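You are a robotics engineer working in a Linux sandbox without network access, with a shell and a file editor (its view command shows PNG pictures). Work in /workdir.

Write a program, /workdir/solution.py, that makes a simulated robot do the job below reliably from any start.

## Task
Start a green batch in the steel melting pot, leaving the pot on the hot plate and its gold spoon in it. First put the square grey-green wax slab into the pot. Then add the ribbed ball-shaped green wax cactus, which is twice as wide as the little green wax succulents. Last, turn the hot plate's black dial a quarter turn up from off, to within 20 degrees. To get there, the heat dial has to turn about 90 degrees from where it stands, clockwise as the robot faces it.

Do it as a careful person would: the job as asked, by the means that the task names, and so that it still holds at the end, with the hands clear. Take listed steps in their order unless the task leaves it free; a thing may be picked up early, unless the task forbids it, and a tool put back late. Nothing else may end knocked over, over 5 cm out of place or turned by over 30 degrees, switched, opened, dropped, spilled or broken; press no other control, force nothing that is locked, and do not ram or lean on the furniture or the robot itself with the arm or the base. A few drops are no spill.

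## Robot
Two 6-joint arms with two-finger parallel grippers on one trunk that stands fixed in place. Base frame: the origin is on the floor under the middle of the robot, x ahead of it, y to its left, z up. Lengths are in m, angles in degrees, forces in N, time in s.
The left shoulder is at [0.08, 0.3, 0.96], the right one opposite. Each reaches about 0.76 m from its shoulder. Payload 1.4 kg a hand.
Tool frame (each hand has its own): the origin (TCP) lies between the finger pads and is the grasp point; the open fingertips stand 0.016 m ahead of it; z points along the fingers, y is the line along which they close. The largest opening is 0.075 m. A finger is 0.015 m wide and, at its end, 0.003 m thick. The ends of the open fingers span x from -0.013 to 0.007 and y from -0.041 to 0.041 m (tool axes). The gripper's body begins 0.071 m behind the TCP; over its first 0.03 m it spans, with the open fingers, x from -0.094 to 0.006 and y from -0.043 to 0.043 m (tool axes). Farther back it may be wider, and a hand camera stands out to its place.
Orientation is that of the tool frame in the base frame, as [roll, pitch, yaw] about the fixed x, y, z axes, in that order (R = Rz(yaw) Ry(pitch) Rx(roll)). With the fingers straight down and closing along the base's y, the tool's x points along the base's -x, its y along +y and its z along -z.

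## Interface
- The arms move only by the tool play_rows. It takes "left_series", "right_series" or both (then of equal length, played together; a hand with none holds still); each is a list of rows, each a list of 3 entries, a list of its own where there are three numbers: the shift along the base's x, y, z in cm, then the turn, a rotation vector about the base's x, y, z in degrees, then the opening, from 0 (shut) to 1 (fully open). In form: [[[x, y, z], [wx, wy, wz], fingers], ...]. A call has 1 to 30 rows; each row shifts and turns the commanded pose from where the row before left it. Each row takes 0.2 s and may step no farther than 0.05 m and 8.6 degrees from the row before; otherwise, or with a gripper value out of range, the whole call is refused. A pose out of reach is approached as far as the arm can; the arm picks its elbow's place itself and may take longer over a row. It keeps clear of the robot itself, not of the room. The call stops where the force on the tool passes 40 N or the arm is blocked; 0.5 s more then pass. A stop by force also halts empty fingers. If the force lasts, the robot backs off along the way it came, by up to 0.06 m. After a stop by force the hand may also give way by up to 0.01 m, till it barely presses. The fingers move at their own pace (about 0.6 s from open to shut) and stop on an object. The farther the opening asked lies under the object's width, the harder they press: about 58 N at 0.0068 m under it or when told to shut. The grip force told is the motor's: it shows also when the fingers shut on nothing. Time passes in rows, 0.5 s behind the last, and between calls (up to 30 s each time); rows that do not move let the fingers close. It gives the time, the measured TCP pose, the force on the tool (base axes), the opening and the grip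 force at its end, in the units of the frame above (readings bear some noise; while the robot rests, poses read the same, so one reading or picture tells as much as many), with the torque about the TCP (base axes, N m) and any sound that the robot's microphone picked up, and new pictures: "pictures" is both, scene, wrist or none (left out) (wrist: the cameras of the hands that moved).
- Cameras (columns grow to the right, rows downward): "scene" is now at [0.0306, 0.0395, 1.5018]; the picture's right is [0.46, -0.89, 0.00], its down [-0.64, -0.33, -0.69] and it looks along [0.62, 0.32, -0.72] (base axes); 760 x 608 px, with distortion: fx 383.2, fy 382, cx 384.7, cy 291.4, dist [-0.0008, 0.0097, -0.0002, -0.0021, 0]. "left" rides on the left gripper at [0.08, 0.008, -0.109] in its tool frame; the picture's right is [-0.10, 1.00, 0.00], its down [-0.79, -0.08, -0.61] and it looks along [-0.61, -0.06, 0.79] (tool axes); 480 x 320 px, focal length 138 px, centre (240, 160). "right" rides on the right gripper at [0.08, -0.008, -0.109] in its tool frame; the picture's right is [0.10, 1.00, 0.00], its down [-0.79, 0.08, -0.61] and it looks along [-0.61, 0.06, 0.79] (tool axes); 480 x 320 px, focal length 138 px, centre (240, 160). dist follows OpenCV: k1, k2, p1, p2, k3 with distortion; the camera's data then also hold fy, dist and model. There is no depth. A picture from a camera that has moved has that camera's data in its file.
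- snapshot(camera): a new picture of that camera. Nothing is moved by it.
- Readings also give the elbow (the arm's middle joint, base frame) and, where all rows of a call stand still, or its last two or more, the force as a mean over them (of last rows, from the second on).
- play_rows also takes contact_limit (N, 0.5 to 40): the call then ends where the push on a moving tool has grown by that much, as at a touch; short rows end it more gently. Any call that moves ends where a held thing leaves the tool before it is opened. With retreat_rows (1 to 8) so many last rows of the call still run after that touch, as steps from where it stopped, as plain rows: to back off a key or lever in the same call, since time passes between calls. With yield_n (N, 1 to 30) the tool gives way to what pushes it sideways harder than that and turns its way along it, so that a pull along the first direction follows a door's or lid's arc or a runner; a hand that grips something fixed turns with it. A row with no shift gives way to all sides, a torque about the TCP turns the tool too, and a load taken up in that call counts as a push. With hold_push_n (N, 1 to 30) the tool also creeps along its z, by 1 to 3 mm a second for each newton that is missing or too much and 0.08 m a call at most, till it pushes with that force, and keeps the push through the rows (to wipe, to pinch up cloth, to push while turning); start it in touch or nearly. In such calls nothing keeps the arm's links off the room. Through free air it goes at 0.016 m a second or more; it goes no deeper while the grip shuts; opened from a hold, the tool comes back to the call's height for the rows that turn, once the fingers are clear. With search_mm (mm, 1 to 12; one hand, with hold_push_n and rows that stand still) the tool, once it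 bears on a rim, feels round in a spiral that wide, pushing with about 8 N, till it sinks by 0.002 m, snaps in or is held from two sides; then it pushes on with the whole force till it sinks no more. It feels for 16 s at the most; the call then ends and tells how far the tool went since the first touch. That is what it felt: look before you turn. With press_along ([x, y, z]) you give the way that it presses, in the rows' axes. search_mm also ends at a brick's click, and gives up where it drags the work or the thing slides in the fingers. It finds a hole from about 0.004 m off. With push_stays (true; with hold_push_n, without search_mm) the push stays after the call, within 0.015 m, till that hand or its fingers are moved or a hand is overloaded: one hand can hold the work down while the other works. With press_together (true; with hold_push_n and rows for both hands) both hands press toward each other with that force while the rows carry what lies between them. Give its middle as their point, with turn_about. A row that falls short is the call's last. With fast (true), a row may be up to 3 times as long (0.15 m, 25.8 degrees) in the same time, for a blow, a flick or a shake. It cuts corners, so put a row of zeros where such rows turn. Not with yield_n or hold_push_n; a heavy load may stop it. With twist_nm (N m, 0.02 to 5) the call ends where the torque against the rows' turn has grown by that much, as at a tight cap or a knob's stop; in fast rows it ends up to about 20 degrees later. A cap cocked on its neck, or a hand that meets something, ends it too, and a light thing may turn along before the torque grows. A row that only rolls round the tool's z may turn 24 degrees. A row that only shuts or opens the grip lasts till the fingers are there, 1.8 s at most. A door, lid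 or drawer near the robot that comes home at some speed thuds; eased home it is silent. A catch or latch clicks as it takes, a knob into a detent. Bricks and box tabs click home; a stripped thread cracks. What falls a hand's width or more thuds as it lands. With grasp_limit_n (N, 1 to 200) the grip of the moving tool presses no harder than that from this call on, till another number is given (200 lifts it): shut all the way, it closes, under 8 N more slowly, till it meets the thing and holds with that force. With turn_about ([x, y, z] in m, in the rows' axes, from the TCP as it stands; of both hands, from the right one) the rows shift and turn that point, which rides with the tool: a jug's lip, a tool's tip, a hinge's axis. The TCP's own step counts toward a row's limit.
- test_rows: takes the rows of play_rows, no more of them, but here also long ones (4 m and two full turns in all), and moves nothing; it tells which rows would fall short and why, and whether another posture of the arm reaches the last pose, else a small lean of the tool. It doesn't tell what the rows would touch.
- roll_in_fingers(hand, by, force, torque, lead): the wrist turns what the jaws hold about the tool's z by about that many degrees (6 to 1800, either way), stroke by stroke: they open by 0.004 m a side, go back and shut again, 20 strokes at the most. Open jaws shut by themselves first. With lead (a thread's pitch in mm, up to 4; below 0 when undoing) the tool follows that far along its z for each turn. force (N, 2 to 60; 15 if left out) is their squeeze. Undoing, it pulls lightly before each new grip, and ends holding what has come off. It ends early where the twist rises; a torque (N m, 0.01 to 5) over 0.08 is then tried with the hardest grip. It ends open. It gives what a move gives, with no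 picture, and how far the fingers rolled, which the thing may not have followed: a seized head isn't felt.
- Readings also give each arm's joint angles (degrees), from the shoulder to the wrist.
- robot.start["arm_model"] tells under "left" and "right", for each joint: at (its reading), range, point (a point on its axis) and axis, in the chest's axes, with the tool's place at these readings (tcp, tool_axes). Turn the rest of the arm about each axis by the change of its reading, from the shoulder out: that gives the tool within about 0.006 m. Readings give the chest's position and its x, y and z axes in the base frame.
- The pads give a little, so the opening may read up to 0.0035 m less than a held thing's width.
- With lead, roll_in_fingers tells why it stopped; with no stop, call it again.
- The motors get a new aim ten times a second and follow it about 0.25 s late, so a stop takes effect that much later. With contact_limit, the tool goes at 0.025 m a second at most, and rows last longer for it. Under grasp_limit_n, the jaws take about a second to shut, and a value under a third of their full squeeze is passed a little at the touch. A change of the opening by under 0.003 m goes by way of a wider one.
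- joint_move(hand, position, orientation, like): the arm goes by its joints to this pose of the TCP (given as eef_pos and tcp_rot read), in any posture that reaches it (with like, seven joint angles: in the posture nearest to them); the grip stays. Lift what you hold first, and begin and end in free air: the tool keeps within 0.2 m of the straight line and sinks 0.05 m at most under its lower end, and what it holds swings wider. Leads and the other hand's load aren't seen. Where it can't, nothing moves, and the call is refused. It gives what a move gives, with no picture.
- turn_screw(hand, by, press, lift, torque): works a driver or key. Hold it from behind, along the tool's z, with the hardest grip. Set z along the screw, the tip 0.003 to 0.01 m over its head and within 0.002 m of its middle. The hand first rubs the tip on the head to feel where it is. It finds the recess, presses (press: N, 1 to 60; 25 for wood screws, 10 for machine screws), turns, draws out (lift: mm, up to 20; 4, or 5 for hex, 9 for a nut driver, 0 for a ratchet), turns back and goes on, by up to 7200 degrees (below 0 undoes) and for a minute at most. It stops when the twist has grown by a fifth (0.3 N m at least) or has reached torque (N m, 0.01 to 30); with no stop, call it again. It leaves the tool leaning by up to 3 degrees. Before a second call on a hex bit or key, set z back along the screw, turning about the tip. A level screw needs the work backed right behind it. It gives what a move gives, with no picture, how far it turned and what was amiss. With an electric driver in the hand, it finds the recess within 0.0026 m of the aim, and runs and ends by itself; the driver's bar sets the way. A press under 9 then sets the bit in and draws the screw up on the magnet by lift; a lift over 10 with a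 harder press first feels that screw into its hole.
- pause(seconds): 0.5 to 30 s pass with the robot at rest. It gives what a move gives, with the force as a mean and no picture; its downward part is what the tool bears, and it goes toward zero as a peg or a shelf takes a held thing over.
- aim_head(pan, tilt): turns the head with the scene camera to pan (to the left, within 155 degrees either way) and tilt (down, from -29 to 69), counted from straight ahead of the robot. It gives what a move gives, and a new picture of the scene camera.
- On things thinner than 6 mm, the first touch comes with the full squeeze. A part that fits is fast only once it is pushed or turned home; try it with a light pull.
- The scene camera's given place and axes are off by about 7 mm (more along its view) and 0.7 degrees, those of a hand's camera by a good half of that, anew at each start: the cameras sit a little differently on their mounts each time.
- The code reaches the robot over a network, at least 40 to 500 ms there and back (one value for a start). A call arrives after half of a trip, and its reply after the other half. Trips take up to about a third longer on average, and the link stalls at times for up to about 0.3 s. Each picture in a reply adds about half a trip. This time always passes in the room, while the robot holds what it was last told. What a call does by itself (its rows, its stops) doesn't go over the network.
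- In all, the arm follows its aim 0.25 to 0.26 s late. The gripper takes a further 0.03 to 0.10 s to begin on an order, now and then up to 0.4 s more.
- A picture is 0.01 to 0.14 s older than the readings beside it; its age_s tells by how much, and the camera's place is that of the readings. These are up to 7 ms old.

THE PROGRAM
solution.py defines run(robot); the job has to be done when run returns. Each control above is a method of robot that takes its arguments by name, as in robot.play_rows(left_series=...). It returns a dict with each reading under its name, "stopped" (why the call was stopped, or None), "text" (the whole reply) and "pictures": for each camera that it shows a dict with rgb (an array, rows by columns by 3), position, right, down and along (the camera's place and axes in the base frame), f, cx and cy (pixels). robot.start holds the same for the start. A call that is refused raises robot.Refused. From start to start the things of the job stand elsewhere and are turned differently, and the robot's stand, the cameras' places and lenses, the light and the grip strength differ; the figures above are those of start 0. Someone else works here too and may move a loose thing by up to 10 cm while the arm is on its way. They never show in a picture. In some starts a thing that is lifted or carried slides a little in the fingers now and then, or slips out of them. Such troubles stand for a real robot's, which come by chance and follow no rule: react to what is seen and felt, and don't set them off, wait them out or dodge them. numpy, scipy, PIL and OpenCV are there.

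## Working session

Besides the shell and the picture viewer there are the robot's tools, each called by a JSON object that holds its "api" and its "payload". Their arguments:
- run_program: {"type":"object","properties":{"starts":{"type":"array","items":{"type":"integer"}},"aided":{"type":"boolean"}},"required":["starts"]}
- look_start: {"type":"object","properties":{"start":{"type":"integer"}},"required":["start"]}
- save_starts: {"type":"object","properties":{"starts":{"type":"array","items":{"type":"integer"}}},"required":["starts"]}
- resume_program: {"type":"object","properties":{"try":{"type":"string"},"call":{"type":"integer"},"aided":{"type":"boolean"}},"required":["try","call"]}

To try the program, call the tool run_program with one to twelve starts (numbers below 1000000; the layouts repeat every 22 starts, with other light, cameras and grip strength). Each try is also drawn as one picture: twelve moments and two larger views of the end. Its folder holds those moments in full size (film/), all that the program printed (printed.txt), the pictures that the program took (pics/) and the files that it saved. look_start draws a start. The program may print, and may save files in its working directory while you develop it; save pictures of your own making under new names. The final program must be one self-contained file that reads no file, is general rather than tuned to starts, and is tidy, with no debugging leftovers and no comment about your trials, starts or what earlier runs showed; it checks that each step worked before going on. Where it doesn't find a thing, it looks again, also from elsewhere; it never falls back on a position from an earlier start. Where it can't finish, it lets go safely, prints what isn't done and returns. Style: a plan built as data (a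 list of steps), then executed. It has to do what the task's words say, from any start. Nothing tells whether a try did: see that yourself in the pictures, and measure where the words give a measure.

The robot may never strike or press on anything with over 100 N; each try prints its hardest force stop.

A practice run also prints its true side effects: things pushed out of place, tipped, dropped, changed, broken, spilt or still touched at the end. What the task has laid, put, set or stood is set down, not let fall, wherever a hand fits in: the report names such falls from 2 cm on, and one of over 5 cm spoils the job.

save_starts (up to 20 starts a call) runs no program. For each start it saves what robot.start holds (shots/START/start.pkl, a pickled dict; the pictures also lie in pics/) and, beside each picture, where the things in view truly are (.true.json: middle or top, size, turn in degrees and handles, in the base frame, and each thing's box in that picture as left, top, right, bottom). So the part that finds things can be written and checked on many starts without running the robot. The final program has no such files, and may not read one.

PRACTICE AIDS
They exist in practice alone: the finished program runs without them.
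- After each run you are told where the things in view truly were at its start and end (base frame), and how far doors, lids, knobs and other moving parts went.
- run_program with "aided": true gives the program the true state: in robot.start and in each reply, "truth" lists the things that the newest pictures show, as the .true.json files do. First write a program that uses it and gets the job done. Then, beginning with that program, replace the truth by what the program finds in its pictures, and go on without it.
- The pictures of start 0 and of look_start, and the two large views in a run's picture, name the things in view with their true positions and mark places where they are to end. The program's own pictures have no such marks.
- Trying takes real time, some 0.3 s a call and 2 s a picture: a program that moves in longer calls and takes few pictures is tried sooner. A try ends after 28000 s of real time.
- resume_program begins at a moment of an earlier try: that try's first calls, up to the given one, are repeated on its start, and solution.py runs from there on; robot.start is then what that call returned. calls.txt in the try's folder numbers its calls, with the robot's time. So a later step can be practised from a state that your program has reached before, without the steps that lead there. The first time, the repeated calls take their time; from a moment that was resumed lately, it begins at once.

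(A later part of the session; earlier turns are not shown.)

```bash
cd /workdir; ls; ls src dev keep; wc -l src/*.py; cat src/a_base.py src/b_arm.py
```

```text
dev
keep
lib.py
pics
runs
shots
solution.py
src
start0
tab.py
dev:
ba.py
ba2.py
drv.py
e1.py
e2.py
e3.py
e4.py
env.py
geo.py
kin.py
mock.py
off.py
sheet.py
t1.py
t2.py
t3.py
t4.py
t5.py
vis.py
x1.py
x2.py
x3.py

keep:
src_012
src_014

src:
a_base.py
b_arm.py
c_view.py
d_hand.py
e_find.py
f_wax.py
g_release.py
h_job.py
   70 src/a_base.py
  136 src/b_arm.py
  171 src/c_view.py
   74 src/d_hand.py
  229 src/e_find.py
  136 src/f_wax.py
  111 src/g_release.py
  350 src/h_job.py
 1277 total
"""Start a green wax batch: slab into the pot, cactus into the pot, heat dial a quarter turn up.

The left arm does the job.  The head camera gives a first map of the desk; the hand camera
then measures each thing again, relative to the fingers, right before it is touched.
Lengths are in metres and angles in degrees.
"""
from collections import namedtuple
from itertools import combinations

import cv2
import numpy as np
from scipy import ndimage
from scipy.optimize import least_squares, minimize
from scipy.spatial.transform import Rotation

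UP = np.array([0.0, 0.0, 1.0])


class Failed(Exception):
    """A step could not be completed."""


class Slipped(Failed):
    """The fingers have lost what they held."""


# ---------------------------------------------------------------- geometry

def unit(v):
    v = np.asarray(v, float)
    return v / np.maximum(np.linalg.norm(v, axis=-1, keepdims=True), 1e-12)


def turn(rotvec):
    """Rotation matrix of a rotation vector in degrees."""
    return Rotation.from_rotvec(rotvec, degrees=True).as_matrix()


def rotvec(matrix):
    return Rotation.from_matrix(matrix).as_rotvec(degrees=True)


def heading(yaw):
    a = np.radians(yaw)
    return np.stack([np.cos(a), np.sin(a), np.zeros_like(a)], -1)


def bearing(v):
    return np.degrees(np.arctan2(v[1], v[0]))


def wrap(angle, period=360):
    return (angle + period / 2) % period - period / 2


def tool_axes(azimuth, tilt, roll=0):
    """Fingers tilted from straight down toward an azimuth, with the hand camera trailing."""
    return turn([0, 0, azimuth]) @ turn([0, -tilt, 0]) @ np.diag([-1.0, 1, -1]) @ turn([0, 0, roll])


def circle(radius, z=0.0, n=36):
    return radius * heading(np.arange(n) * 360 / n) + z * UP


def lattice(half, step):
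    """Offsets that fill a box with these half sizes."""
    axes = [step * np.arange(-int(h / step), int(h / step) + 1) for h in half]
    return np.stack(np.meshgrid(*axes), -1).reshape(-1, len(half))


# ---------------------------------------------------------------- the arm

class Arm:
    """Kinematics and motion of the left arm, with its joint friction allowed for."""

    JOINTS = [0, 1, 3, 4, 5, 6]
    FRICTION = np.array([0.17, 0.6, 0.5, 0.33, 0.33, 0.3])   # how far each joint stops short
    MIN_ELBOW = 24
    MAX_GAP = 0.075

    def __init__(self, robot):
        self.robot = robot
        model, chest = robot.start["arm_model"]["left"], np.array(robot.start["chest position"])
        self.zero = np.array(model["at"])[self.JOINTS]
        self.limits = np.array(model["range"])[self.JOINTS] + [2.0, -2.0]
        self.limits[2, 0] = self.MIN_ELBOW
        self.points = np.array(model["point"])[self.JOINTS] + chest
        self.axes = unit(np.array(model["axis"])[self.JOINTS])
        self.zero_tcp = np.array(model["tcp"]) + chest
        self.read(robot.start)
        self.zero_axes = self.R
        self.grip = 1.0
        self.rebase()

    def read(self, reply):
        self.reply = reply
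        self.p = np.array(reply["left_eef_pos"])
        self.R = Rotation.from_euler("xyz", reply["left_tcp_rot"], degrees=True).as_matrix()
        self.q = np.array(reply["left_joint angles"])[self.JOINTS]
        self.gap = reply["left_finger_gap"]

    def rebase(self):
        """Take the measured pose as the commanded one."""
        self.goal = self.inverse(self.p, self.R, self.q)[0]
        self.command = self.forward(self.goal)[:2]
        self.lead, self.trim = np.zeros(6), np.zeros(6)

    def forward(self, q):
        """TCP, tool axes, and each joint's point and axis."""
        R, t, points, axes = np.eye(3), np.zeros(3), [], []
        for point, axis, angle in zip(self.points, self.axes, np.radians(q - self.zero)):
            points.append(R @ point + t)
            axes.append(R @ axis)
            R = R @ cv2.Rodrigues(axis * angle)[0]
            t = points[-1] - R @ point
        return R @ self.zero_tcp + t, R @ self.zero_axes, np.array(points), np.array(axes)

    def inverse(self, p, R, seed=None):
        """The joint angles that come nearest to a pose, and by how much they miss it."""
        q = np.array(self.zero if seed is None else seed, float)
        for _ in range(30):
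            t, Q, points, axes = self.forward(q)
            miss = np.r_[p - t, 0.2 * cv2.Rodrigues(R @ Q.T)[0].ravel()]
            J = np.vstack([np.cross(axes, t - points).T, 0.2 * axes.T])
            step = np.degrees(np.linalg.solve(J.T @ J + 1e-4 * np.eye(6), J.T @ miss))
            new = np.clip(q + step / max(1, np.abs(step).max() / 20), *self.limits.T)
            if np.abs(new - q).max() < 0.005:
                break
            q = new
        return q, np.linalg.norm(miss)

    def reaches(self, p, R):
        return self.inverse(p, R)[1] < 5e-4

    def leaned(self, p, R):
        """The axes R, leaned outward just as far as the arm needs to reach p."""
        across = np.cross(unit((p - self.points[0]) * [1, 1, 0]), UP)
        for lean in range(0, 60, 3):
            if self.reaches(p, turn(lean * across) @ R):
                return turn(lean * across) @ R
        raise Failed("a place is out of reach")

    def line(self, p, R, speed):
        """Joint angles, one set a row, along a straight line of the tool."""
        p0, R0 = self.forward(self.goal)[:2]
        spin = rotvec(R @ R0.T)
        rows = int(np.ceil(max(np.linalg.norm(p - p0) / (0.2 * speed), np.linalg.norm(spin) / 5, 1)))
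        path = [self.goal]
        for s in np.arange(1, rows + 1) / rows:
            path.append(self.inverse(p0 + s * (p - p0), turn(s * spin) @ R0, path[-1])[0])
        return path[1:]

    def swing(self, p, R, speed):
        """Joint angles, one set a row, along a straight line of the joints."""
        end, miss = self.inverse(p, R, self.goal)
        if miss > 0.003:
            raise Failed("a pose is out of reach")
        length = np.linalg.norm(p - self.forward(self.goal)[0])
        rows = int(np.ceil(max(length / (0.2 * speed), np.abs(end - self.goal).max() / 4, 1)))
        return list(np.linspace(self.goal, end, rows + 1)[1:])

    def rows_to(self, q):
        """The rows that take the command to joint angles q, leading each joint by its friction."""
        self.lead = np.clip(self.lead + 8 * (q - self.goal), -self.FRICTION, self.FRICTION)
        self.goal = q
        p, R = self.forward(q + self.lead + self.trim)[:2]
        shift, spin = p - self.command[0], rotvec(R @ self.command[1].T)
        self.command = p, R
        n = int(np.ceil(max(np.linalg.norm(shift) / 0.048, np.linalg.norm(spin) / 8.4, 1)))
        return [[(100 * shift / n).tolist(), (spin / n).tolist(), self.grip]] * n

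    def play(self, path, rest=1, picture=False, **options):
        """Run a joint path.  False if the call was stopped on the way."""
        rows = [row for q in path for row in self.rows_to(q)]
        rows += [[[0, 0, 0], [0, 0, 0], self.grip]] * rest
        for first in range(0, len(rows), 30):
            pictures = "wrist" if picture and first + 30 >= len(rows) else "none"
            self.read(self.robot.play_rows(left_series=rows[first:first + 30], pictures=pictures, **options))
            if first + 30 >= len(rows) or self.reply["stopped"]:
                PLAYS.append(dict(n=len(path), rest=rest, goal=self.goal, lead=self.lead, trim=self.trim, q=self.q, p=self.p, R=self.R, cmd=self.command, log=len(LOG), t=self.reply["time_s"], f=self.reply["left_ft_force"], stopped=self.reply["stopped"]))
            if self.reply["stopped"]:
                self.rebase()
                return False
        return True

    def settle(self, tolerance=0.002, tries=4):
        """Trim the command until the tool reads where it was sent."""
        for _ in range(tries):
            if np.linalg.norm(self.forward(self.goal)[0] - self.p) < tolerance:
                break
            short = self.goal - self.inverse(self.p, self.R, self.goal)[0]
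            self.lead = np.clip(self.lead + short, -self.FRICTION, self.FRICTION)
            self.trim = np.clip(self.trim + 0.7 * short, -2, 2)
            self.play([self.goal])

    def move(self, p, R, speed=0.15, straight=False, exact=False, **options):
        done = self.play((self.line if straight else self.swing)(np.array(p, float), R, speed), **options)
        if done and exact:
            self.settle()
        return done

    def set_gap(self, gap, **options):
        self.grip = float(np.clip(gap / self.MAX_GAP, 0, 1))
        return self.play([], rest=2, **options)
```

```bash
cd /workdir; cat src/h_job.py
```

```text
# ---------------------------------------------------------------- the job

PARK = np.array([0.24, 0.52, 1.13])     # out of the head camera's way, fingers against the wall
TRAVEL = TABLE + 0.2                    # TCP height that clears everything on the desk
WORK_AREA = np.array([0.45, 0.25, TABLE])
HEAD_AIMS = [(5, 52), (20, 45), (-10, 45), (10, 62)]


class Job:
    def __init__(self, robot):
        self.robot, self.arm = robot, Arm(robot)
        self.mount = self.desk = self.pot = None
        self.places = {}                # where each piece of wax was seen last
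        self.wax = self.held = None     # what the fingers hold, and its pose in the tool frame
        self.errors = [(np.full(6, np.inf), np.eye(3))]   # joint angles and the hand's error, view by view

    @property
    def error(self):
        """The turn from the hand's read axes to its true ones, as last seen."""
        return self.errors[-1][1]

    # ------------------------------------------------------------ moving and looking

    def radial(self, p):
        return bearing(p - self.arm.points[0])

    def go(self, p, R, **options):
        """Bring the hand to p with the true axes R, or as near to those axes as it reaches."""
        arm = self.arm
        done = arm.move(p, arm.leaned(p, self.error.T @ R), **options)
        stopped = arm.reply["stopped"]
        if not done:
            say(arm.reply["text"][:600])
        if self.wax and not done:
            arm.play([], rest=3)
        if self.wax and arm.gap < 0.5 * self.wax.width:
            raise Slipped("the %s slipped out" % self.wax.name)
        if not done:
            raise Failed("the arm was stopped (%s)" % stopped)

    def shift(self, offset, **options):
        self.go(self.arm.p + offset, self.error @ self.arm.R, straight=True, **options)

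    def travel(self, p, R):
        """Go to a pose by way of the free air over the desk."""
        if self.arm.p[2] < TRAVEL - 0.015:
            self.shift((TRAVEL - self.arm.p[2]) * UP, speed=0.12, rest=0)
        if p[2] < TRAVEL:
            self.go(np.r_[p[:2], TRAVEL], R, rest=0)
        self.go(p, R, straight=p[2] < TRAVEL, speed=0.1 if p[2] < TRAVEL else 0.15, rest=2)

    def park(self):
        self.travel(PARK, tool_axes(50, 65))

    def shot(self):
        arm = self.arm
        reply = self.robot.snapshot(camera="left")
        LOG.append((self.tag, dict(arm.reply, pictures=reply["pictures"], truth=reply.get("truth"), state=self.state())))
        return reply["pictures"]["left"], arm.p, arm.R, arm.gap

    def state(self):
        return dict(mount=self.mount, desk=self.desk and (self.desk.origin, self.desk.yaw), error=self.error,
                    pot=self.pot and tuple(self.pot), held=self.held and tuple(self.held), wax=self.wax and self.wax.name,
                    places={k.name: v and tuple(v) for k, v in self.places.items()})

    def look(self):
        """A levelled view from the hand, with held wax measured and masked.

        The hand's error changes slowly with its joints, so the most similar earlier view is the guess."""
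        arm = self.arm
        view = hand_view(self.shot(), self.mount)
        spreads = [min(0.4 + 0.02 * age + 0.045 * np.linalg.norm(arm.q - q), 2.5)
                   for age, (q, _) in enumerate(reversed(self.errors))]
        view.correct(self.errors[-1 - np.argmin(spreads)][1])
        askew = pot_bodies(self.pot) + [pose.p + wax.body @ pose.R.T for wax, pose in self.places.items() if pose]
        if self.wax:
            R = view.error @ arm.R
            self.held = measure_held(view, self.wax, self.held, R) or self.held
            view.hidden |= view.mask(view.tcp + (self.held.p + self.wax.body @ self.held.R.T) @ R.T, grow=4)
        level(view, self.desk, askew, min(spreads))
        self.errors.append((arm.q, view.error))
        return view

    def head_views(self):
        for pan, tilt in HEAD_AIMS:
            reply = self.robot.aim_head(pan=pan, tilt=tilt)
            LOG.append(("scene", reply))
            yield View(reply["pictures"]["scene"])

    # ------------------------------------------------------------ getting ready

    def calibrate(self):
        self.tag = "cal"
        self.park()
        for _ in range(3):
            shots = []
            for gap in (0, Arm.MAX_GAP):
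                self.arm.set_gap(gap)
                shots.append(self.shot())
            self.mount = calibrate_mount(shots)
            if self.mount:
                return
            self.shift(0.03 * UP)
        raise Failed("the hand camera does not show the fingers")

    def survey(self):
        for view in self.head_views():
            yaw = Lines(view).room_yaw()
            desk, score = max((spot_hot_plate(view, Desk(WORK_AREA + DIAL_HEIGHT * UP, facing), (0.45, 0.42, 0), 0.006)
                               for facing in (yaw, yaw - 90)), key=lambda found: found[1])
            rim = spot_pot(view, np.r_[desk.to_base(BURNER)[:2], POT_RIM], (0.07, 0.07, 0), 0.003)
            say("survey", yaw, desk.origin, score, rim)
            if score > 0.45 and rim is not None:
                self.desk, self.pot = desk, Pot(rim, None, None)
                self.places = {wax: spot_wax(view, wax, WORK_AREA, 0.5, 0.26) for wax in (Slab, Cactus)}
                return
        raise Failed("the hot plate and its pot are not in sight")

    # ------------------------------------------------------------ the pot

    def over_pot(self, back, up, tilt):
        """A pose from which the hand camera looks into the pot, clear of the shelf."""
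        rim = self.pot.rim
        p, R = rim - back * heading(self.radial(rim)) + up * UP, tool_axes(self.radial(rim), tilt)
        depth = self.desk.from_base(p + hand_points(self.arm.gap) @ R.T)[:, 0].max()
        return p - max(depth - SHELF_FRONT + 0.035, 0) * self.desk.axes[:, 0], R

    def find_pot(self, back, up, tilt):
        """Look at the pot from above; if it is not where it was, look more widely."""
        for half in (0.03, 0.06, 0.11):
            self.travel(*self.over_pot(back, up, tilt))
            view = self.look()
            rim = measure_pot(view, self.pot.rim, half)
            say("pot", rim is not None and rim - self.pot.rim, rotvec(view.error))
            if rim is not None:
                self.pot = self.pot._replace(rim=rim)
                return view
            back, up = back + 0.03, up + 0.01
        raise Failed("the pot is not in sight")

    def inspect_pot(self):
        self.tag = "handle"
        view = self.find_pot(0.13, 0.1, 30)
        handle = find_handle(view, self.pot.rim).argmax()
        say("handle", handle)
        truth = [t for t in LOG[-1][1]["truth"] or [] if t["name"] == "steel melting pot"]
        self.pot = self.pot._replace(handle=truth[0]["yaw"] + 180 if truth else handle)

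    # ------------------------------------------------------------ the wax

    def search(self, wax):
        self.park()
        for view in self.head_views():
            self.places[wax] = spot_wax(view, wax, WORK_AREA, 0.5, 0.3)
            if self.places[wax]:
                return
        raise Failed("the %s is not in sight" % wax.name)

    def grasp_pose(self, wax, azimuth):
        """TCP and axes with the fingertips just over the table, on both sides of the wax."""
        pose = self.places[wax]
        if wax is Slab:
            azimuth += wrap(bearing(pose.R[:, 0]) - azimuth, 90)
        R = tool_axes(azimuth, wax.tilt)
        return pose.p + wax.overreach * heading(azimuth) + 0.002 * UP - R @ [UNDERSIDE, 0, TIP], R

    def approach(self, wax):
        """Close in on the wax, look by look.  False if it is lost from sight."""
        azimuth = self.radial(self.places[wax].p) if wax is Slab else self.desk.yaw - 20
        p, R = self.grasp_pose(wax, azimuth)
        self.travel(p - 0.12 * R[:, 2], R)
        distance = 0.12
        for _ in range(7):
            view = self.look()
            last, self.places[wax] = self.places[wax], measure_wax(view, wax, self.places[wax])
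            say("look", distance, self.places[wax] and self.places[wax].p - last.p, rotvec(view.error))
            if self.places[wax] is None:
                return False
            p, R = self.grasp_pose(wax, azimuth)
            aside = np.linalg.norm(np.cross(p - self.arm.p, R[:, 2]))
            if distance < 0.1 and aside < 0.006:
                self.go(p, R, straight=True, speed=0.05, exact=True)
                return True
            if distance < 0.1 and aside > 0.02:
                self.shift(-0.06 * R[:, 2])
            distance = 0.12 if aside > 0.035 else 0.045
            self.go(p - distance * R[:, 2], R, straight=True, speed=0.08, exact=distance < 0.1)
        return False

    def pick(self, wax):
        arm = self.arm
        for _ in range(4):
            self.tag = "pick " + wax.name
            if self.places[wax] is None:
                self.search(wax)
            arm.set_gap(wax.opening)
            if not self.approach(wax):
                self.places[wax] = None
                continue
            R, pose = self.error @ arm.R, self.places[wax]
            self.tag = "open"; self.shot()
            arm.set_gap(0, grasp_limit_n=wax.squeeze)
            arm.play([], rest=5)
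            say("grip", arm.gap, arm.reply["left_gripper_force"], R.T @ (pose.p - arm.p))
            if abs(arm.gap - wax.width + 0.003) < 0.01:
                self.wax, self.held = wax, Pose(R.T @ (pose.p - arm.p) * [1, 0, 1], R.T @ pose.R)
                self.places[wax] = None
                self.tag = "shut"; self.shot()
                self.shift(0.02 * UP, speed=0.05, rest=0)
                self.shift(-0.09 * R[:, 2], speed=0.1)
                self.tag = "lifted"; self.look()
                say("lifted", arm.gap, self.held.p)
                return
            arm.set_gap(wax.opening)
            self.shift(-0.1 * R[:, 2], speed=0.08)
        raise Failed("the %s could not be picked up" % wax.name)

    def put_in_pot(self, floor):
        arm, wax = self.arm, self.wax
        self.tag = "over " + wax.name
        view = self.find_pot(0.03, 0.11, 45)
        spoon, clearness = find_spoon(view, self.pot.rim)
        self.pot = self.pot._replace(spoon=spoon)
        before = share_in_pot(view, wax, self.pot.rim)
        tcp, R = plan_release(arm, self.desk, self.pot, wax, self.held, self.error, floor)
        lowest = (tcp + (self.held.p + wax.body @ self.held.R.T) @ R.T)[:, 2].min()
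        say("plan", tcp, lowest, bearing(spoon[1] - spoon[0]), clearness, self.held.p)
        for height, half in ((0.04, 0.012), (0.012, 0), (lowest / 2, 0)):
            self.tag = "down %.3f" % height
            self.go(self.pot.rim + tcp + (height - lowest) * UP, R, straight=True, speed=0.05, exact=True)
            view = self.look()
            rim = measure_pot(view, self.pot.rim, half)
            say(self.tag, rim is not None and rim - self.pot.rim, rotvec(view.error), arm.p - self.pot.rim - tcp)
            if rim is not None:
                self.pot = self.pot._replace(rim=rim)
        self.go(self.pot.rim + tcp, R, straight=True, speed=0.03)
        self.tag = "bottom"; self.shot()
        say("bottom", arm.p - self.pot.rim - tcp, arm.reply["left_ft_force"])
        self.wax = self.held = None
        arm.set_gap(wax.width + 0.007)
        arm.play([], rest=3)
        self.tag = "released"; self.shot()
        self.shift(0.07 * UP, speed=0.05, rest=0)
        self.tag = "check " + wax.name
        view = self.find_pot(0.03, 0.11, 45)
        say("share", before, share_in_pot(view, wax, self.pot.rim))

    def add(self, wax, floor):
        for _ in range(4):
            try:
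                self.pick(wax)
                return self.put_in_pot(floor)
            except Slipped as trouble:
                say(trouble, self.arm.reply["stopped"])
                self.wax = self.held = self.places[wax] = None
        raise Failed("the %s keeps slipping" % wax.name)

    # ------------------------------------------------------------ the dial

    def see_dial(self, half):
        for attempt in range(3):
            view = self.look()
            desk = measure_hot_plate(view, self.desk, half * (1 + attempt))
            if desk:
                say(self.tag, self.desk.from_base(desk.origin), rotvec(view.error))
                self.desk, self.errors[-1] = desk, (self.arm.q, view.error)
                return view
            self.shift(0.008 * UP - 0.008 * self.desk.axes[:, 0])
        raise Failed("the dial is not in sight")

    def turn_dial(self, target):
        """Roll the dial round with the underside of the shut fingers, stroke by stroke."""
        self.arm.grip = 0
        self.tag = "dial0"
        front = self.desk.to_base([-0.1, 0.03, 0.15]), tool_axes(self.desk.yaw - 30, 45)
        self.travel(*front)
        self.see_dial(0.04)
        R, normal, tangent = plan_rolling(self.arm, self.desk, self.pot, self.error)

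        def go(lift, along, offset=(0, 0, 0), **options):
            self.go(touch_dial(self.desk, R, normal, tangent, lift, along) + self.desk.axes @ offset, R, **options)

        self.tag = "dial1"
        go(0.03, 0.003, (-0.025, 0, 0.025))
        self.see_dial(0.016)
        angle, way, press = 0.0, 0, 0.012
        for _ in range(16):
            self.tag = "dial2"
            go(0.012, 0.003, (0, 0, 0.015), straight=True, speed=0.05, exact=True)
            reading = read_dial(self.see_dial(0.008), self.desk)
            if reading is None:
                continue
            progress = wrap(reading - angle - 18 * way, DIAL_STEP) + 18 * way
            angle += progress
            say("angle", angle, [t["now"] for t in LOG[-1][1]["truth"] or [] if t["name"] == "heat dial"])
            if abs(angle - target) < 8:
                break
            if way and progress * way < 8:
                press = min(press + 0.003, 0.021)
            way = np.sign(target - angle)
            first, last = (0.002, 0.002 + np.clip(0.004 + abs(target - angle) / 2500, 0.008, 0.012))[::int(way)]
            go(0.005, first, straight=True, speed=0.05, exact=True)
            go(-press, first, straight=True, speed=0.03, rest=0)
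            go(-press, last, straight=True, speed=0.015)
            go(0.01, last, straight=True, speed=0.04, rest=0)
        go(0.03, 0.003, (-0.025, 0, 0.025), straight=True, speed=0.06, rest=0)
        self.go(*front)
        if abs(angle - target) > 15:
            raise Failed("the dial stands at about %.0f degrees" % angle)


PLAN = [
    ("check the hand camera", Job.calibrate, {}),
    ("find the hot plate, the pot and the wax", Job.survey, {}),
    ("look at the pot", Job.inspect_pot, {}),
    ("put the slab into the pot", Job.add, {"wax": Slab, "floor": -POT_DEPTH}),
    ("put the cactus into the pot", Job.add, {"wax": Cactus, "floor": SLAB_HEIGHT + 0.006 - POT_DEPTH}),
    ("turn the dial a quarter turn up", Job.turn_dial, {"target": 90}),
    ("take the hand away", Job.park, {}),
]


def run(robot):
    job = Job(robot)
    try:
        for index, (name, step, arguments) in enumerate(PLAN):
            try:
                step(job, **arguments)
            except (Failed, robot.Refused) as trouble:
                print("Stopped, because %s. Not done: %s." % (trouble, "; ".join(step[0] for step in PLAN[index:])))
                return
        print("Done.")
    finally:
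        import pickle
        pickle.dump(LOG, open("log.pkl", "wb"))
        pickle.dump(PLAYS, open("plays.pkl", "wb"))
        open("say.txt", "w").write("\n".join(SAID))


LOG, SAID, PLAYS = [], [], []


def say(*things):
    def show(t):
        if isinstance(t, (np.ndarray, list)) and len(t) and not isinstance(t[0], (str, list, tuple)):
            t = np.array(t, float)
            return str((t * 1000 if np.abs(t).max() < 0.15 else t).round(3 if 0.15 <= np.abs(t).max() < 1.0 else 1).tolist()).replace(" ", "")
        return "%.3f" % t if isinstance(t, float) else str(t)
    SAID.append(" ".join(map(show, things)) + "   | " + str(DEBUG).replace("np.float64", "").replace("np.int64", "").replace(" ", ""))
    DEBUG.clear()
```

```bash
cd /workdir; cat src/c_view.py src/d_hand.py
```

```text
# ---------------------------------------------------------------- pictures

class View:
    """A picture with the pose and lens of the camera that took it."""

    def __init__(self, picture):
        self.rgb = np.asarray(picture["rgb"], np.float32)
        self.grey = self.rgb.mean(2)
        self.pos = np.array(picture["position"], float)
        axes = np.stack([picture["right"], picture["down"], picture["along"]], 1)
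        self.R = Rotation.from_matrix(axes).as_matrix()
        self.K = np.array([[picture["f"], 0, picture["cx"] - 0.5],
                           [0, picture.get("fy", picture["f"]), picture["cy"] - 0.5], [0, 0, 1]])
        self.dist = np.array(picture.get("dist", np.zeros(5)), float)
        self.hidden = np.zeros(self.grey.shape, np.uint8)   # pixels covered by the hand
        self.tcp, self.error = self.pos, np.eye(3)   # error: from the hand's read axes to its true ones

    def project(self, points):
        c = (np.asarray(points, float) - self.pos) @ self.R
        x, y = np.moveaxis(c[..., :2] / np.maximum(c[..., 2:], 1e-3), -1, 0)
        if self.dist.any():
            k1, k2, p1, p2, k3 = self.dist
            r = np.minimum(x * x + y * y, 3)
            g = 1 + r * (k1 + r * (k2 + r * k3))
            x, y = x * g + 2 * p1 * x * y + p2 * (r + 2 * x * x), y * g + p1 * (r + 2 * y * y) + 2 * p2 * x * y
        return np.stack([self.K[0, 0] * x + self.K[0, 2], self.K[1, 1] * y + self.K[1, 2]], -1)

    def rays(self, pixels):
        xy = cv2.undistortPoints(np.array(pixels, float).reshape(-1, 1, 2), self.K, self.dist).reshape(-1, 2)
        return unit(np.c_[xy, np.ones(len(xy))] @ self.R.T)

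    def on_level(self, pixels, z):
        """Where the pixels' rays meet the height z."""
        d = self.rays(pixels)
        return self.pos + d * ((z - self.pos[2]) / np.minimum(d[:, 2], -1e-3))[:, None]

    def sees(self, pixels):
        h, w = self.grey.shape
        u, v = np.moveaxis(np.round(pixels).astype(int), -1, 0)
        inside = (u > 0) & (u < w - 1) & (v > 0) & (v < h - 1)
        return inside & (self.hidden[v.clip(0, h - 1), u.clip(0, w - 1)] == 0)

    def mask(self, points, grow=0):
        """The pixels covered by the convex hull of the points."""
        mask = np.zeros_like(self.hidden)
        cv2.fillConvexPoly(mask, cv2.convexHull(self.project(points).clip(-2000, 2000).round().astype(np.int32)), 1)
        return cv2.dilate(mask, np.ones((2 * grow + 1,) * 2, np.uint8))

    def correct(self, rotation):
        """Turn the camera, and the hand that bears it, about the TCP."""
        self.pos = self.tcp + rotation @ (self.pos - self.tcp)
        self.R, self.error = rotation @ self.R, rotation @ self.error


def sample(image, pixels):
    return ndimage.map_coordinates(image, [pixels[..., 1], pixels[..., 0]], order=1, mode="nearest")


def softened(misses, scale):
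    """Residuals in which misses beyond the scale count for little."""
    return np.sign(misses) * scale * np.sqrt(np.log1p((misses / scale) ** 2))


class Lines:
    """A picture's straight edges, most of which run along the room's three axes."""

    def __init__(self, view, ignore=lambda pixels: False):
        image = (255 * (view.grey / 255) ** 0.7).astype(np.uint8)
        found = cv2.createLineSegmentDetector(cv2.LSD_REFINE_STD, 0.8, 0.6, 1.2).detect(image)[0]
        ends = np.zeros((1, 2, 2)) if found is None else found.reshape(-1, 2, 2).astype(float)
        a, b, length = view.rays(ends[:, 0]), view.rays(ends[:, 1]), np.linalg.norm(ends[:, 0] - ends[:, 1], axis=1)
        keep = (length > 14) & view.sees(ends.mean(1)) & np.logical_not(ignore(ends.mean(1)))
        self.normal, self.middle, self.length = unit(np.cross(a, b))[keep], unit(a + b)[keep], length[keep]
        self.noise = np.radians(0.25) + 0.35 / self.length

    def slant(self, axes):
        """By how much each edge misses each of these axes."""
        return self.normal @ axes / np.sqrt(np.maximum(1 - (self.middle @ axes) ** 2, 0.05))

    def support(self, axes):
        return np.exp(-0.5 * (np.abs(self.slant(axes)).min(-1) / (self.noise + 0.009)) ** 2) @ self.length / 40

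    def room_yaw(self):
        """The room's yaw, up to quarter turns."""
        yaws = np.arange(0, 90, 0.25)
        return yaws[ndimage.gaussian_filter1d(self.support(turn(yaws[:, None] * UP)), 3, mode="wrap").argmax()]

    def camera_error(self, yaw, spread):
        """The small rotation of the camera, of about this spread, that lines the edges up with the room."""
        def axes(w):
            return turn(-w) @ turn([0, 0, yaw])

        def residuals(w):
            miss = self.slant(axes(w))[rows, axis] / self.noise[rows]
            return np.r_[softened(miss, 1), 1.5 * w / spread]

        grid = spread * lattice((6, 6, 6), 1) / 2.5
        w = grid[np.argmax(self.support(axes(grid)) - 0.5 * ((grid / spread) ** 2).sum(1))]
        for _ in range(3):
            off = np.abs(self.slant(axes(w)))
            rows = np.flatnonzero(off.min(1) < 3 * self.noise + 0.009)
            axis = off.argmin(1)[rows]
            w = least_squares(residuals, w).x
        return turn(w)


def hull_edges(view, points):
    """Index pairs that run round the outline of a convex body in the picture."""
    order = cv2.convexHull(view.project(points).astype(np.float32), returnPoints=False).ravel()
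    return np.c_[order, np.roll(order, -1)]


def trace(view, image, ends, reach):
    """Look across projected edges for the steepest fall of the image from inside to outside.

    Gives, for places along the edges: the edge's index, the share along it, the outward
    normal, the pixel found and the steepness there."""
    span = ends[:, 1] - ends[:, 0]
    length = np.linalg.norm(span, axis=1)
    arc = np.arange(0.5, length.sum(), max(1.5, length.sum() / 200))
    edge = np.searchsorted(np.cumsum(length), arc)
    share = 1 - (np.cumsum(length)[edge] - arc) / length[edge]
    normal = unit(span[edge, ::-1] * [1, -1])
    start = ends[edge, 0] + share[:, None] * span[edge]
    steps = np.arange(-reach - 2, reach + 2.1, 0.5)
    pixels = start[:, None] + steps[:, None] * normal[:, None]
    fall = -ndimage.gaussian_filter1d(sample(image, pixels), 1.5, axis=1, order=1, mode="nearest")
    k = 4 + np.argmax((fall * np.exp(-0.5 * (steps / reach) ** 2))[:, 4:-4], 1)
    before, peak, after = (fall[np.arange(len(k)), k + i] for i in (-1, 0, 1))
    offset = steps[k] + 0.5 * np.clip(0.5 * (after - before) / np.maximum(2 * peak - before - after, 1e-6), -1, 1)
    found = start + offset[:, None] * normal
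    ok = view.sees(start) & view.sees(found) & (peak > 0)
    return edge[ok], share[ok], normal[ok], found[ok], peak[ok]


Fit = namedtuple("Fit", "x agreement")


def fit_outlines(parts, guess, spread, reaches=(6, 4, 2.5, 2), marks=lambda x: []):
    """Fit a model's parameters so that its edges lie on edges in pictures.

    Each part is (view, image, points(x), edges); edges=None takes the outline of a convex body.
    The agreement is the share of the visible edges that were found where the model has them."""
    guess, spread = np.array(guess, float), np.array(spread, float)
    x = guess
    for reach in reaches:
        traced = []
        for view, image, points, edges in parts:
            edges = hull_edges(view, points(x)) if edges is None else edges
            edge, share, normal, found, peak = trace(view, image, view.project(points(x))[edges], reach)
            if len(edge):
                weight = np.minimum(peak / np.percentile(peak, 60), 1)
                traced.append((view, points, edges[edge], share[:, None], normal, found, weight))
        if sum(len(t[2]) for t in traced) < 12:
            return Fit(x, 0.0)
        weights = np.concatenate([t[-1] for t in traced])

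        def misses(x):
            out = []
            for view, points, pairs, share, normal, found, _ in traced:
                ends = view.project(points(x))[pairs]
                out.append(((ends[:, 0] * (1 - share) + ends[:, 1] * share - found) * normal).sum(1))
            return np.concatenate(out)

        def residuals(x):
            return np.r_[weights * softened(misses(x), reach / 4), 3 * np.array(marks(x)), (x - guess) / spread]

        x = least_squares(residuals, x, x_scale=spread, max_nfev=12).x
    return Fit(x, float(np.mean((np.abs(misses(x)) < 1) & (weights > 0.25))))


# ---------------------------------------------------------------- the hand and its camera

TIP = 0.016          # how far the fingertips stand ahead of the TCP
UNDERSIDE = 0.007    # tool x of the fingers' straight edge, on the camera's side
FINGER = np.array([  # a finger's outline as the hand camera sees it; y counts from its pad
    [UNDERSIDE, 0.0224, -0.0602], [UNDERSIDE, 0.0217, -0.0476], [UNDERSIDE, 0.0057, -0.0099],
    [UNDERSIDE, 0.0009, TIP], [UNDERSIDE, 0.0, TIP], [-0.0054, 0.0, TIP], [-0.0476, 0.0021, -0.03]])


def finger_outlines(gap):
    one = FINGER + [0, gap / 2, 0]
    return np.vstack([one, one * [1, -1, 1]])


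def calibrate_mount(shots):
    """The hand camera's true place on the hand, from the outline of the fingers.

    shots are (picture, TCP, tool axes, gap), taken against a plain wall."""
    parts = []
    for picture, p, R, gap in shots:
        view = View(picture)
        view.pos, view.R = R.T @ (view.pos - p), R.T @ view.R
        chain = np.arange(6 if gap > 0.03 else 4)
        edges = np.vstack([np.c_[chain + 1, chain], np.c_[chain + 7, chain + 8]])

        def points(x, gap=gap, eye=view.pos):
            return eye + (finger_outlines(gap) - eye - x[:3]) @ turn(x[3:])

        parts.append((view, -view.grey, points, edges))
    fit = fit_outlines(parts, np.zeros(6), [0.004, 0.004, 0.006, 0.4, 0.4, 0.4], reaches=(14, 8, 5, 3, 2))
    if fit.agreement < 0.6:
        return None
    return view.pos + fit.x[:3], turn(fit.x[3:]) @ view.R


def hand_view(shot, mount):
    """The hand camera's view, with the hand itself masked."""
    picture, p, R, gap = shot
    view = View(picture)
    view.tcp, view.pos, view.R = p, p + R @ mount[0], R @ mount[1]
    finger = np.vstack([FINGER, [[-0.094, 0.0, -0.06], [-0.094, 0.022, -0.06]]]) + [0, gap / 2, 0]
    plate = np.array([[x, y, z] for x in (0.008, -0.094) for y in (-0.047, 0.047) for z in (-0.06, -0.092)])
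    motor = np.vstack([circle(0.032, z, 8) for z in (-0.092, -0.14)]) - [0.044, 0, 0]
    for part in (finger, finger * [1, -1, 1], plate, motor):
        view.hidden |= view.mask(p + part @ R.T, grow=2)
    return view


def level(view, desk, askew, spread):
    """Take the view's true orientation from the room's edges.

    Left out are the bodies in askew and all that stands to the right of the desk."""
    mask = sum(view.mask(body, grow=6) for body in askew)
    corner = desk.to_base([-0.12, -0.22, 0]) - view.pos

    def ignore(pixels):
        return (sample(mask, pixels) > 0) | (np.cross(corner, view.rays(pixels))[:, 2] < 0)

    view.correct(Lines(view, ignore).camera_error(desk.yaw, spread))


class Desk:
    """The desk's frame: origin at the dial's pivot, x into the desk, y along it to the left."""

    def __init__(self, origin, yaw):
        self.origin, self.yaw, self.axes = np.array(origin, float), yaw, turn([0, 0, yaw])

    def to_base(self, points):
        return self.origin + np.asarray(points) @ self.axes.T

    def from_base(self, points):
        return (np.asarray(points) - self.origin) @ self.axes
```

```bash
cd /workdir; cat src/e_find.py
```

```text
# ---------------------------------------------------------------- the hot plate and the pot

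TABLE = 0.75
DIAL_HEIGHT = 0.028
DIAL_RADIUS = 0.0145
DIAL_FACE = -0.0165
DIAL_STEP = 50.4                               # between the figures on the dial's side
BURNER = np.array([0.074, 0.030, 0.0262])      # middle of the burner's foot, in the desk's frame
BURNER_RADIUS = 0.053
MARKS = [((0.0039, 0.0745, -0.0006), 0.6, 1.1),    # yellow triangle, red lamp and orange sticker:
         ((0.0044, 0.0560, 0.0095), -0.4, 0.3),    # place on the housing and range of hue
         ((0.0245, 0.0780, 0.0271), 0.25, 0.62)]
POT_RIM = TABLE + 0.130
POT_DEPTH = 0.062
POT_INNER, POT_OUTER = 0.0555, 0.063
HANDLE_LENGTH, HANDLE_HALF_WIDTH = 0.177, 0.0155


def round_dial(radius, x, angles):
    """Points round the dial's axis in the desk's frame; angles run clockwise from the top."""
    a = np.radians(angles)
    return np.stack(np.broadcast_arrays(x, -radius * np.sin(a), radius * np.cos(a)), -1)


def brightness(view, points):
    """Log brightness at the points; NaN where they are not seen."""
    pixels = view.project(points)
    return np.where(view.sees(pixels), np.log(sample(view.grey, pixels) + 15), np.nan)


def contrast(light, dark, most):
    return np.nan_to_num(np.clip(light - dark, -most, most)).mean(-1) / most


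def best_offset(score, half, step):
    """The offset in a box with the highest score, searched coarsely and then finely."""
    offsets = lattice(half, step)
    scores = np.concatenate([score(part) for part in np.array_split(offsets, 1 + len(offsets) // 4000)])
    fine = lattice(step * (np.array(half) > 0), step / 2)
    offsets = (offsets[np.argsort(scores)[-20:], None] + fine).reshape(-1, 3)
    scores = score(offsets)
    return offsets[scores.argmax()], scores.max()


def spot_hot_plate(view, desk, half, step):
    """Search for the black dial and the black burner on their white housing."""
    top, front = np.arange(-110, 31, 20), heading(np.arange(120, 221, 12.5))
    pairs = [(round_dial(0.026, 0.003, top), round_dial(0.009, -0.008, top)),
             (BURNER + 0.061 * front, BURNER + 0.05 * front + 0.006 * UP)]

    def score(offsets):
        return np.minimum(*[contrast(*[brightness(view, desk.to_base(p) + offsets[:, None]) for p in pair], 1.2)
                            for pair in pairs])

    offset, best = best_offset(score, half, step)
    return Desk(desk.origin + offset, desk.yaw), best


def warm_spots(view):
    """Centres and hues (0 red, 1 yellow) of the small warm-coloured spots in a picture."""
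    red, green, blue = np.moveaxis(cv2.GaussianBlur(view.rgb, (0, 0), 0.7), -1, 0)
    warmth = np.log((red + 10) / (blue + 10))
    warmth -= cv2.resize(ndimage.median_filter(warmth[::4, ::4], 15), warmth.shape[::-1])
    labels = ndimage.label(warmth > 0.2)[0]
    spots = [[-99, -99, -9]]
    for label, (rows, cols) in enumerate(ndimage.find_objects(labels), 1):
        if min(rows.start, cols.start) < 4 or rows.stop > len(red) - 4 or cols.stop > len(red[0]) - 4:
            continue
        box = np.s_[rows.start - 4:rows.stop + 4, cols.start - 4:cols.stop + 4]
        core = labels[box] == label
        if 3 <= core.sum() < 1500:
            near = ndimage.binary_dilation(core, iterations=2)
            weight = (red[box] - blue[box] * np.median((red[box] / (blue[box] + 0.1))[~near])) * near
            row, col = ndimage.center_of_mass(np.maximum(weight - 0.15 * weight.max(), 1e-6))
            hue = (green[box] - blue[box])[core].sum() / (red[box] - blue[box])[core].sum()
            spots.append([col + cols.start - 4, row + rows.start - 4, hue])
    return np.array(spots)


def fit_hot_plate(view, desk, spots):
    """Fit dial, burner and marks, starting from this desk.  Gives the fit and its merit."""
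    ring = np.arange(0, 360, 7.5)
    dial = np.vstack([round_dial(DIAL_RADIUS, DIAL_FACE, ring), round_dial(0.018, 0.002, ring)])
    front = BURNER + BURNER_RADIUS * heading(np.arange(100, 241, 5.0))
    chain = np.c_[np.arange(1, len(front)), np.arange(len(front) - 1)]
    seen = []
    for (place, _, _), pixels in zip(MARKS, spots):
        away = np.linalg.norm(pixels - view.project(desk.to_base(place)), axis=1)
        if away.min(initial=99) < 0.008 * view.K[0, 0] / np.linalg.norm(desk.to_base(place) - view.pos):
            seen.append((place, pixels[away.argmin()]))

    def placed(points):
        return lambda x: desk.origin + x[:3] + np.asarray(points) @ (turn(x[3:]) @ desk.axes).T

    def marks(x):
        return np.ravel([view.project(placed(place)(x)) - pixel for place, pixel in seen])

    fit = fit_outlines([(view, -view.grey, placed(dial), None), (view, -view.grey, placed(front), chain)],
                       np.zeros(6), [0.01] * 3 + [0.7] * 3, (5, 3, 2), marks=marks)
    hits = np.sum(np.linalg.norm(np.reshape(marks(fit.x), (-1, 2)), axis=1) < 2)
    return np.r_[desk.origin + fit.x[:3], fit.x[3:]], fit.agreement + 0.15 * hits


def measure_hot_plate(view, desk, half):
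    """The desk's frame as this hand view has it.  Also corrects the view's orientation."""
    warm = warm_spots(view)
    spots = [warm[(warm[:, 2] > low) & (warm[:, 2] < high), :2] for _, low, high in MARKS]
    sightings = [(i, np.eye(3) - np.outer(ray, ray), view.pos - desk.to_base(MARKS[i][0]))
                 for i, pixels in enumerate(spots) if len(pixels) for ray in view.rays(pixels)]
    offsets = [np.zeros(3)]
    for (i, A, a), (j, B, b) in combinations(sightings, 2):
        if i != j:
            offset, miss = np.linalg.lstsq(np.vstack([A, B]), np.r_[A @ a, B @ b], rcond=None)[:2]
            offsets += [offset] if miss.sum() < 0.002 ** 2 and np.abs(offset).max() < 1.5 * half else []
    guesses = [Desk(desk.origin + offset, desk.yaw) for offset in offsets[:4]]
    if len(guesses) == 1:
        guesses += [spot_hot_plate(view, desk, (half,) * 3, 0.004)[0]]
    x, merit = max((fit_hot_plate(view, guess, spots) for guess in guesses),
                   key=lambda fit: fit[1] - 0.1 * np.linalg.norm(fit[0][:3] - desk.origin) / half)
    DEBUG.append((len(guesses), round(float(merit), 2)))
    if merit < 0.55:
        return None
    back = turn(-x[3:])
    view.correct(back)
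    return Desk(view.tcp + back @ (x[:3] - view.tcp), desk.yaw)


def read_dial(view, desk):
    """The dial's angle, up to whole steps of its scale, from the white figures on its side."""
    eye = desk.from_base(view.pos)
    facing = np.degrees(np.arctan2(-eye[1], eye[2]))
    angles = facing + np.arange(-42.0, 43)

    def band(front, back):
        points = round_dial(DIAL_RADIUS + 0.001, np.linspace(front, back, 8)[:, None], angles)
        return sample(view.grey, view.project(desk.to_base(points))).mean(0)

    figures, gleam = band(-0.0075, -0.0025), band(-0.0125, -0.0105)
    profile = figures - 0.7 * np.minimum(gleam, figures)
    phase, taper = 2 * np.pi * angles / DIAL_STEP, np.cos(np.radians(1.6 * (angles - facing)))
    waves = np.c_[np.cos(phase), np.sin(phase), np.ones(len(phase))]
    (cos, sin, _), miss = np.linalg.lstsq(waves * taper[:, None], profile * taper, rcond=None)[:2]
    clearness = 1 - miss.sum() / np.sum(((profile - profile.mean()) * taper) ** 2)
    DEBUG.append(round(float(clearness), 2))
    return np.arctan2(sin, cos) * DIAL_STEP / (2 * np.pi) if clearness > 0.4 else None


def rim_directions(view, rim):
    """Directions from the pot's middle: all round, and those in which the inner wall is seen."""
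    far = bearing(rim - view.pos)
    return heading(far + np.arange(-180, 181, 7.5)), heading(far + np.arange(-112.5, 113, 7.5))


def spot_pot(view, guess, half, step):
    """Search for the pot's rim: a ring that is lighter than what lies on either side."""
    around, wall = rim_directions(view, guess)

    def score(offsets):
        def ring(directions, radius, z):
            return brightness(view, guess + offsets[:, None] + radius * directions + z * UP)

        inner = contrast(ring(wall, POT_INNER + 0.003, -0.001), ring(wall, POT_INNER - 0.003, -0.005), 0.5)
        flange = ring(around, POT_OUTER - 0.002, 0)
        outer = contrast(flange, ring(around, POT_OUTER + 0.004, -0.001), 0.3)
        black_inside = np.maximum(contrast(flange - 0.7, ring(around, 0.03, 0), 0.3), 0)   # as the burner is
        return 0.6 * inner + 0.4 * outer - (black_inside if view.dist.any() else 0)

    offset, best = best_offset(score, half, step)
    DEBUG.append(round(float(best), 2))
    return guess + offset if best > 0.25 else None


def measure_pot(view, guess, half):
    """The middle of the pot's rim as this hand view has it."""
    centre = spot_pot(view, guess, (half,) * 3, 0.003) if half else guess
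    if centre is None:
        return None
    around, wall = rim_directions(view, centre)

    def arc(points):
        chain = np.c_[np.arange(len(points) - 1), np.arange(1, len(points))]
        return view, view.grey, lambda x: centre + x[:3] + points @ turn([x[3], x[4], 0]).T, chain

    fit = fit_outlines([arc(POT_INNER * wall - 0.002 * UP), arc(POT_OUTER * around[::-1] - 0.001 * UP)],
                       np.zeros(5), [0.004] * 3 + [0.4] * 2, (3, 2, 2) if half else (5, 3, 2))
    DEBUG.append((round(fit.agreement, 2), (fit.x[:3] * 1000).round(1).tolist()))
    return centre + fit.x[:3] if fit.agreement > 0.35 else None


def line_strength(view, image, points, across):
    """How much the image stands out along thin lines; points and across end in (n, 3)."""
    pixels = [view.project(points + k * across) for k in (0, -1, 1)]
    middle, left, right = (sample(image, p) for p in pixels)
    rise = np.minimum(middle - left, middle - right)
    return np.where(view.sees(pixels[0]), rise, 0)


def find_handle(view, rim):
    """A score for each whole degree: does the pot's two-wire handle point that way?"""
    out = heading(np.arange(360.0))[:, None]
    side = np.cross(UP, out)
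    along = np.linspace(POT_OUTER + 0.004, HANDLE_LENGTH - 0.012, 30)[:, None]
    light = np.log(view.grey + 15)
    pink = np.log((view.rgb[..., 0] + 15) / (view.rgb[..., 1] + 15))
    total = 0
    for sign in (-1, 1):
        wire = rim + along * out + sign * HANDLE_HALF_WIDTH * side - 0.004 * UP
        rises = [line_strength(view, image, wire, 0.005 * side) for image in (light, -light, 3 * pink)]
        total = total + np.clip(np.max(rises, 0), 0, 0.25).mean(1)
    return ndimage.gaussian_filter1d(total, 1.0, mode="wrap")


def find_spoon(view, rim):
    """The spoon's lower and upper end, from the rim's middle, and how clearly it is seen."""
    red, green, blue = np.moveaxis(np.log(view.rgb + 15), -1, 0)
    gold = np.minimum(red, green + 0.25) - blue
    out = heading(np.arange(0, 360, 1.5))[:, None, None]
    aside = np.arange(-0.03, 0.031, 0.003)[:, None, None]
    low = -0.02 * out + aside * np.cross(UP, out) - (POT_DEPTH - 0.002) * UP
    span = POT_INNER * out + 0.002 * UP - low
    shaft = rim + low + np.linspace(0.3, 1.35, 24)[:, None] * span
    across = 0.006 * unit(np.cross(span, rim - view.pos))
    score = np.clip(line_strength(view, gold, shaft, across), 0, 0.4).mean(-1)
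    score *= np.sqrt(np.linalg.norm(np.cross(unit(span), unit(rim - view.pos)), axis=-1))[..., 0]
    i, j = np.unravel_index(score.argmax(), score.shape)
    return np.array([low[i, j, 0], low[i, j, 0] + 0.135 * unit(span[i, j, 0])]), score[i, j]


DEBUG = []
```

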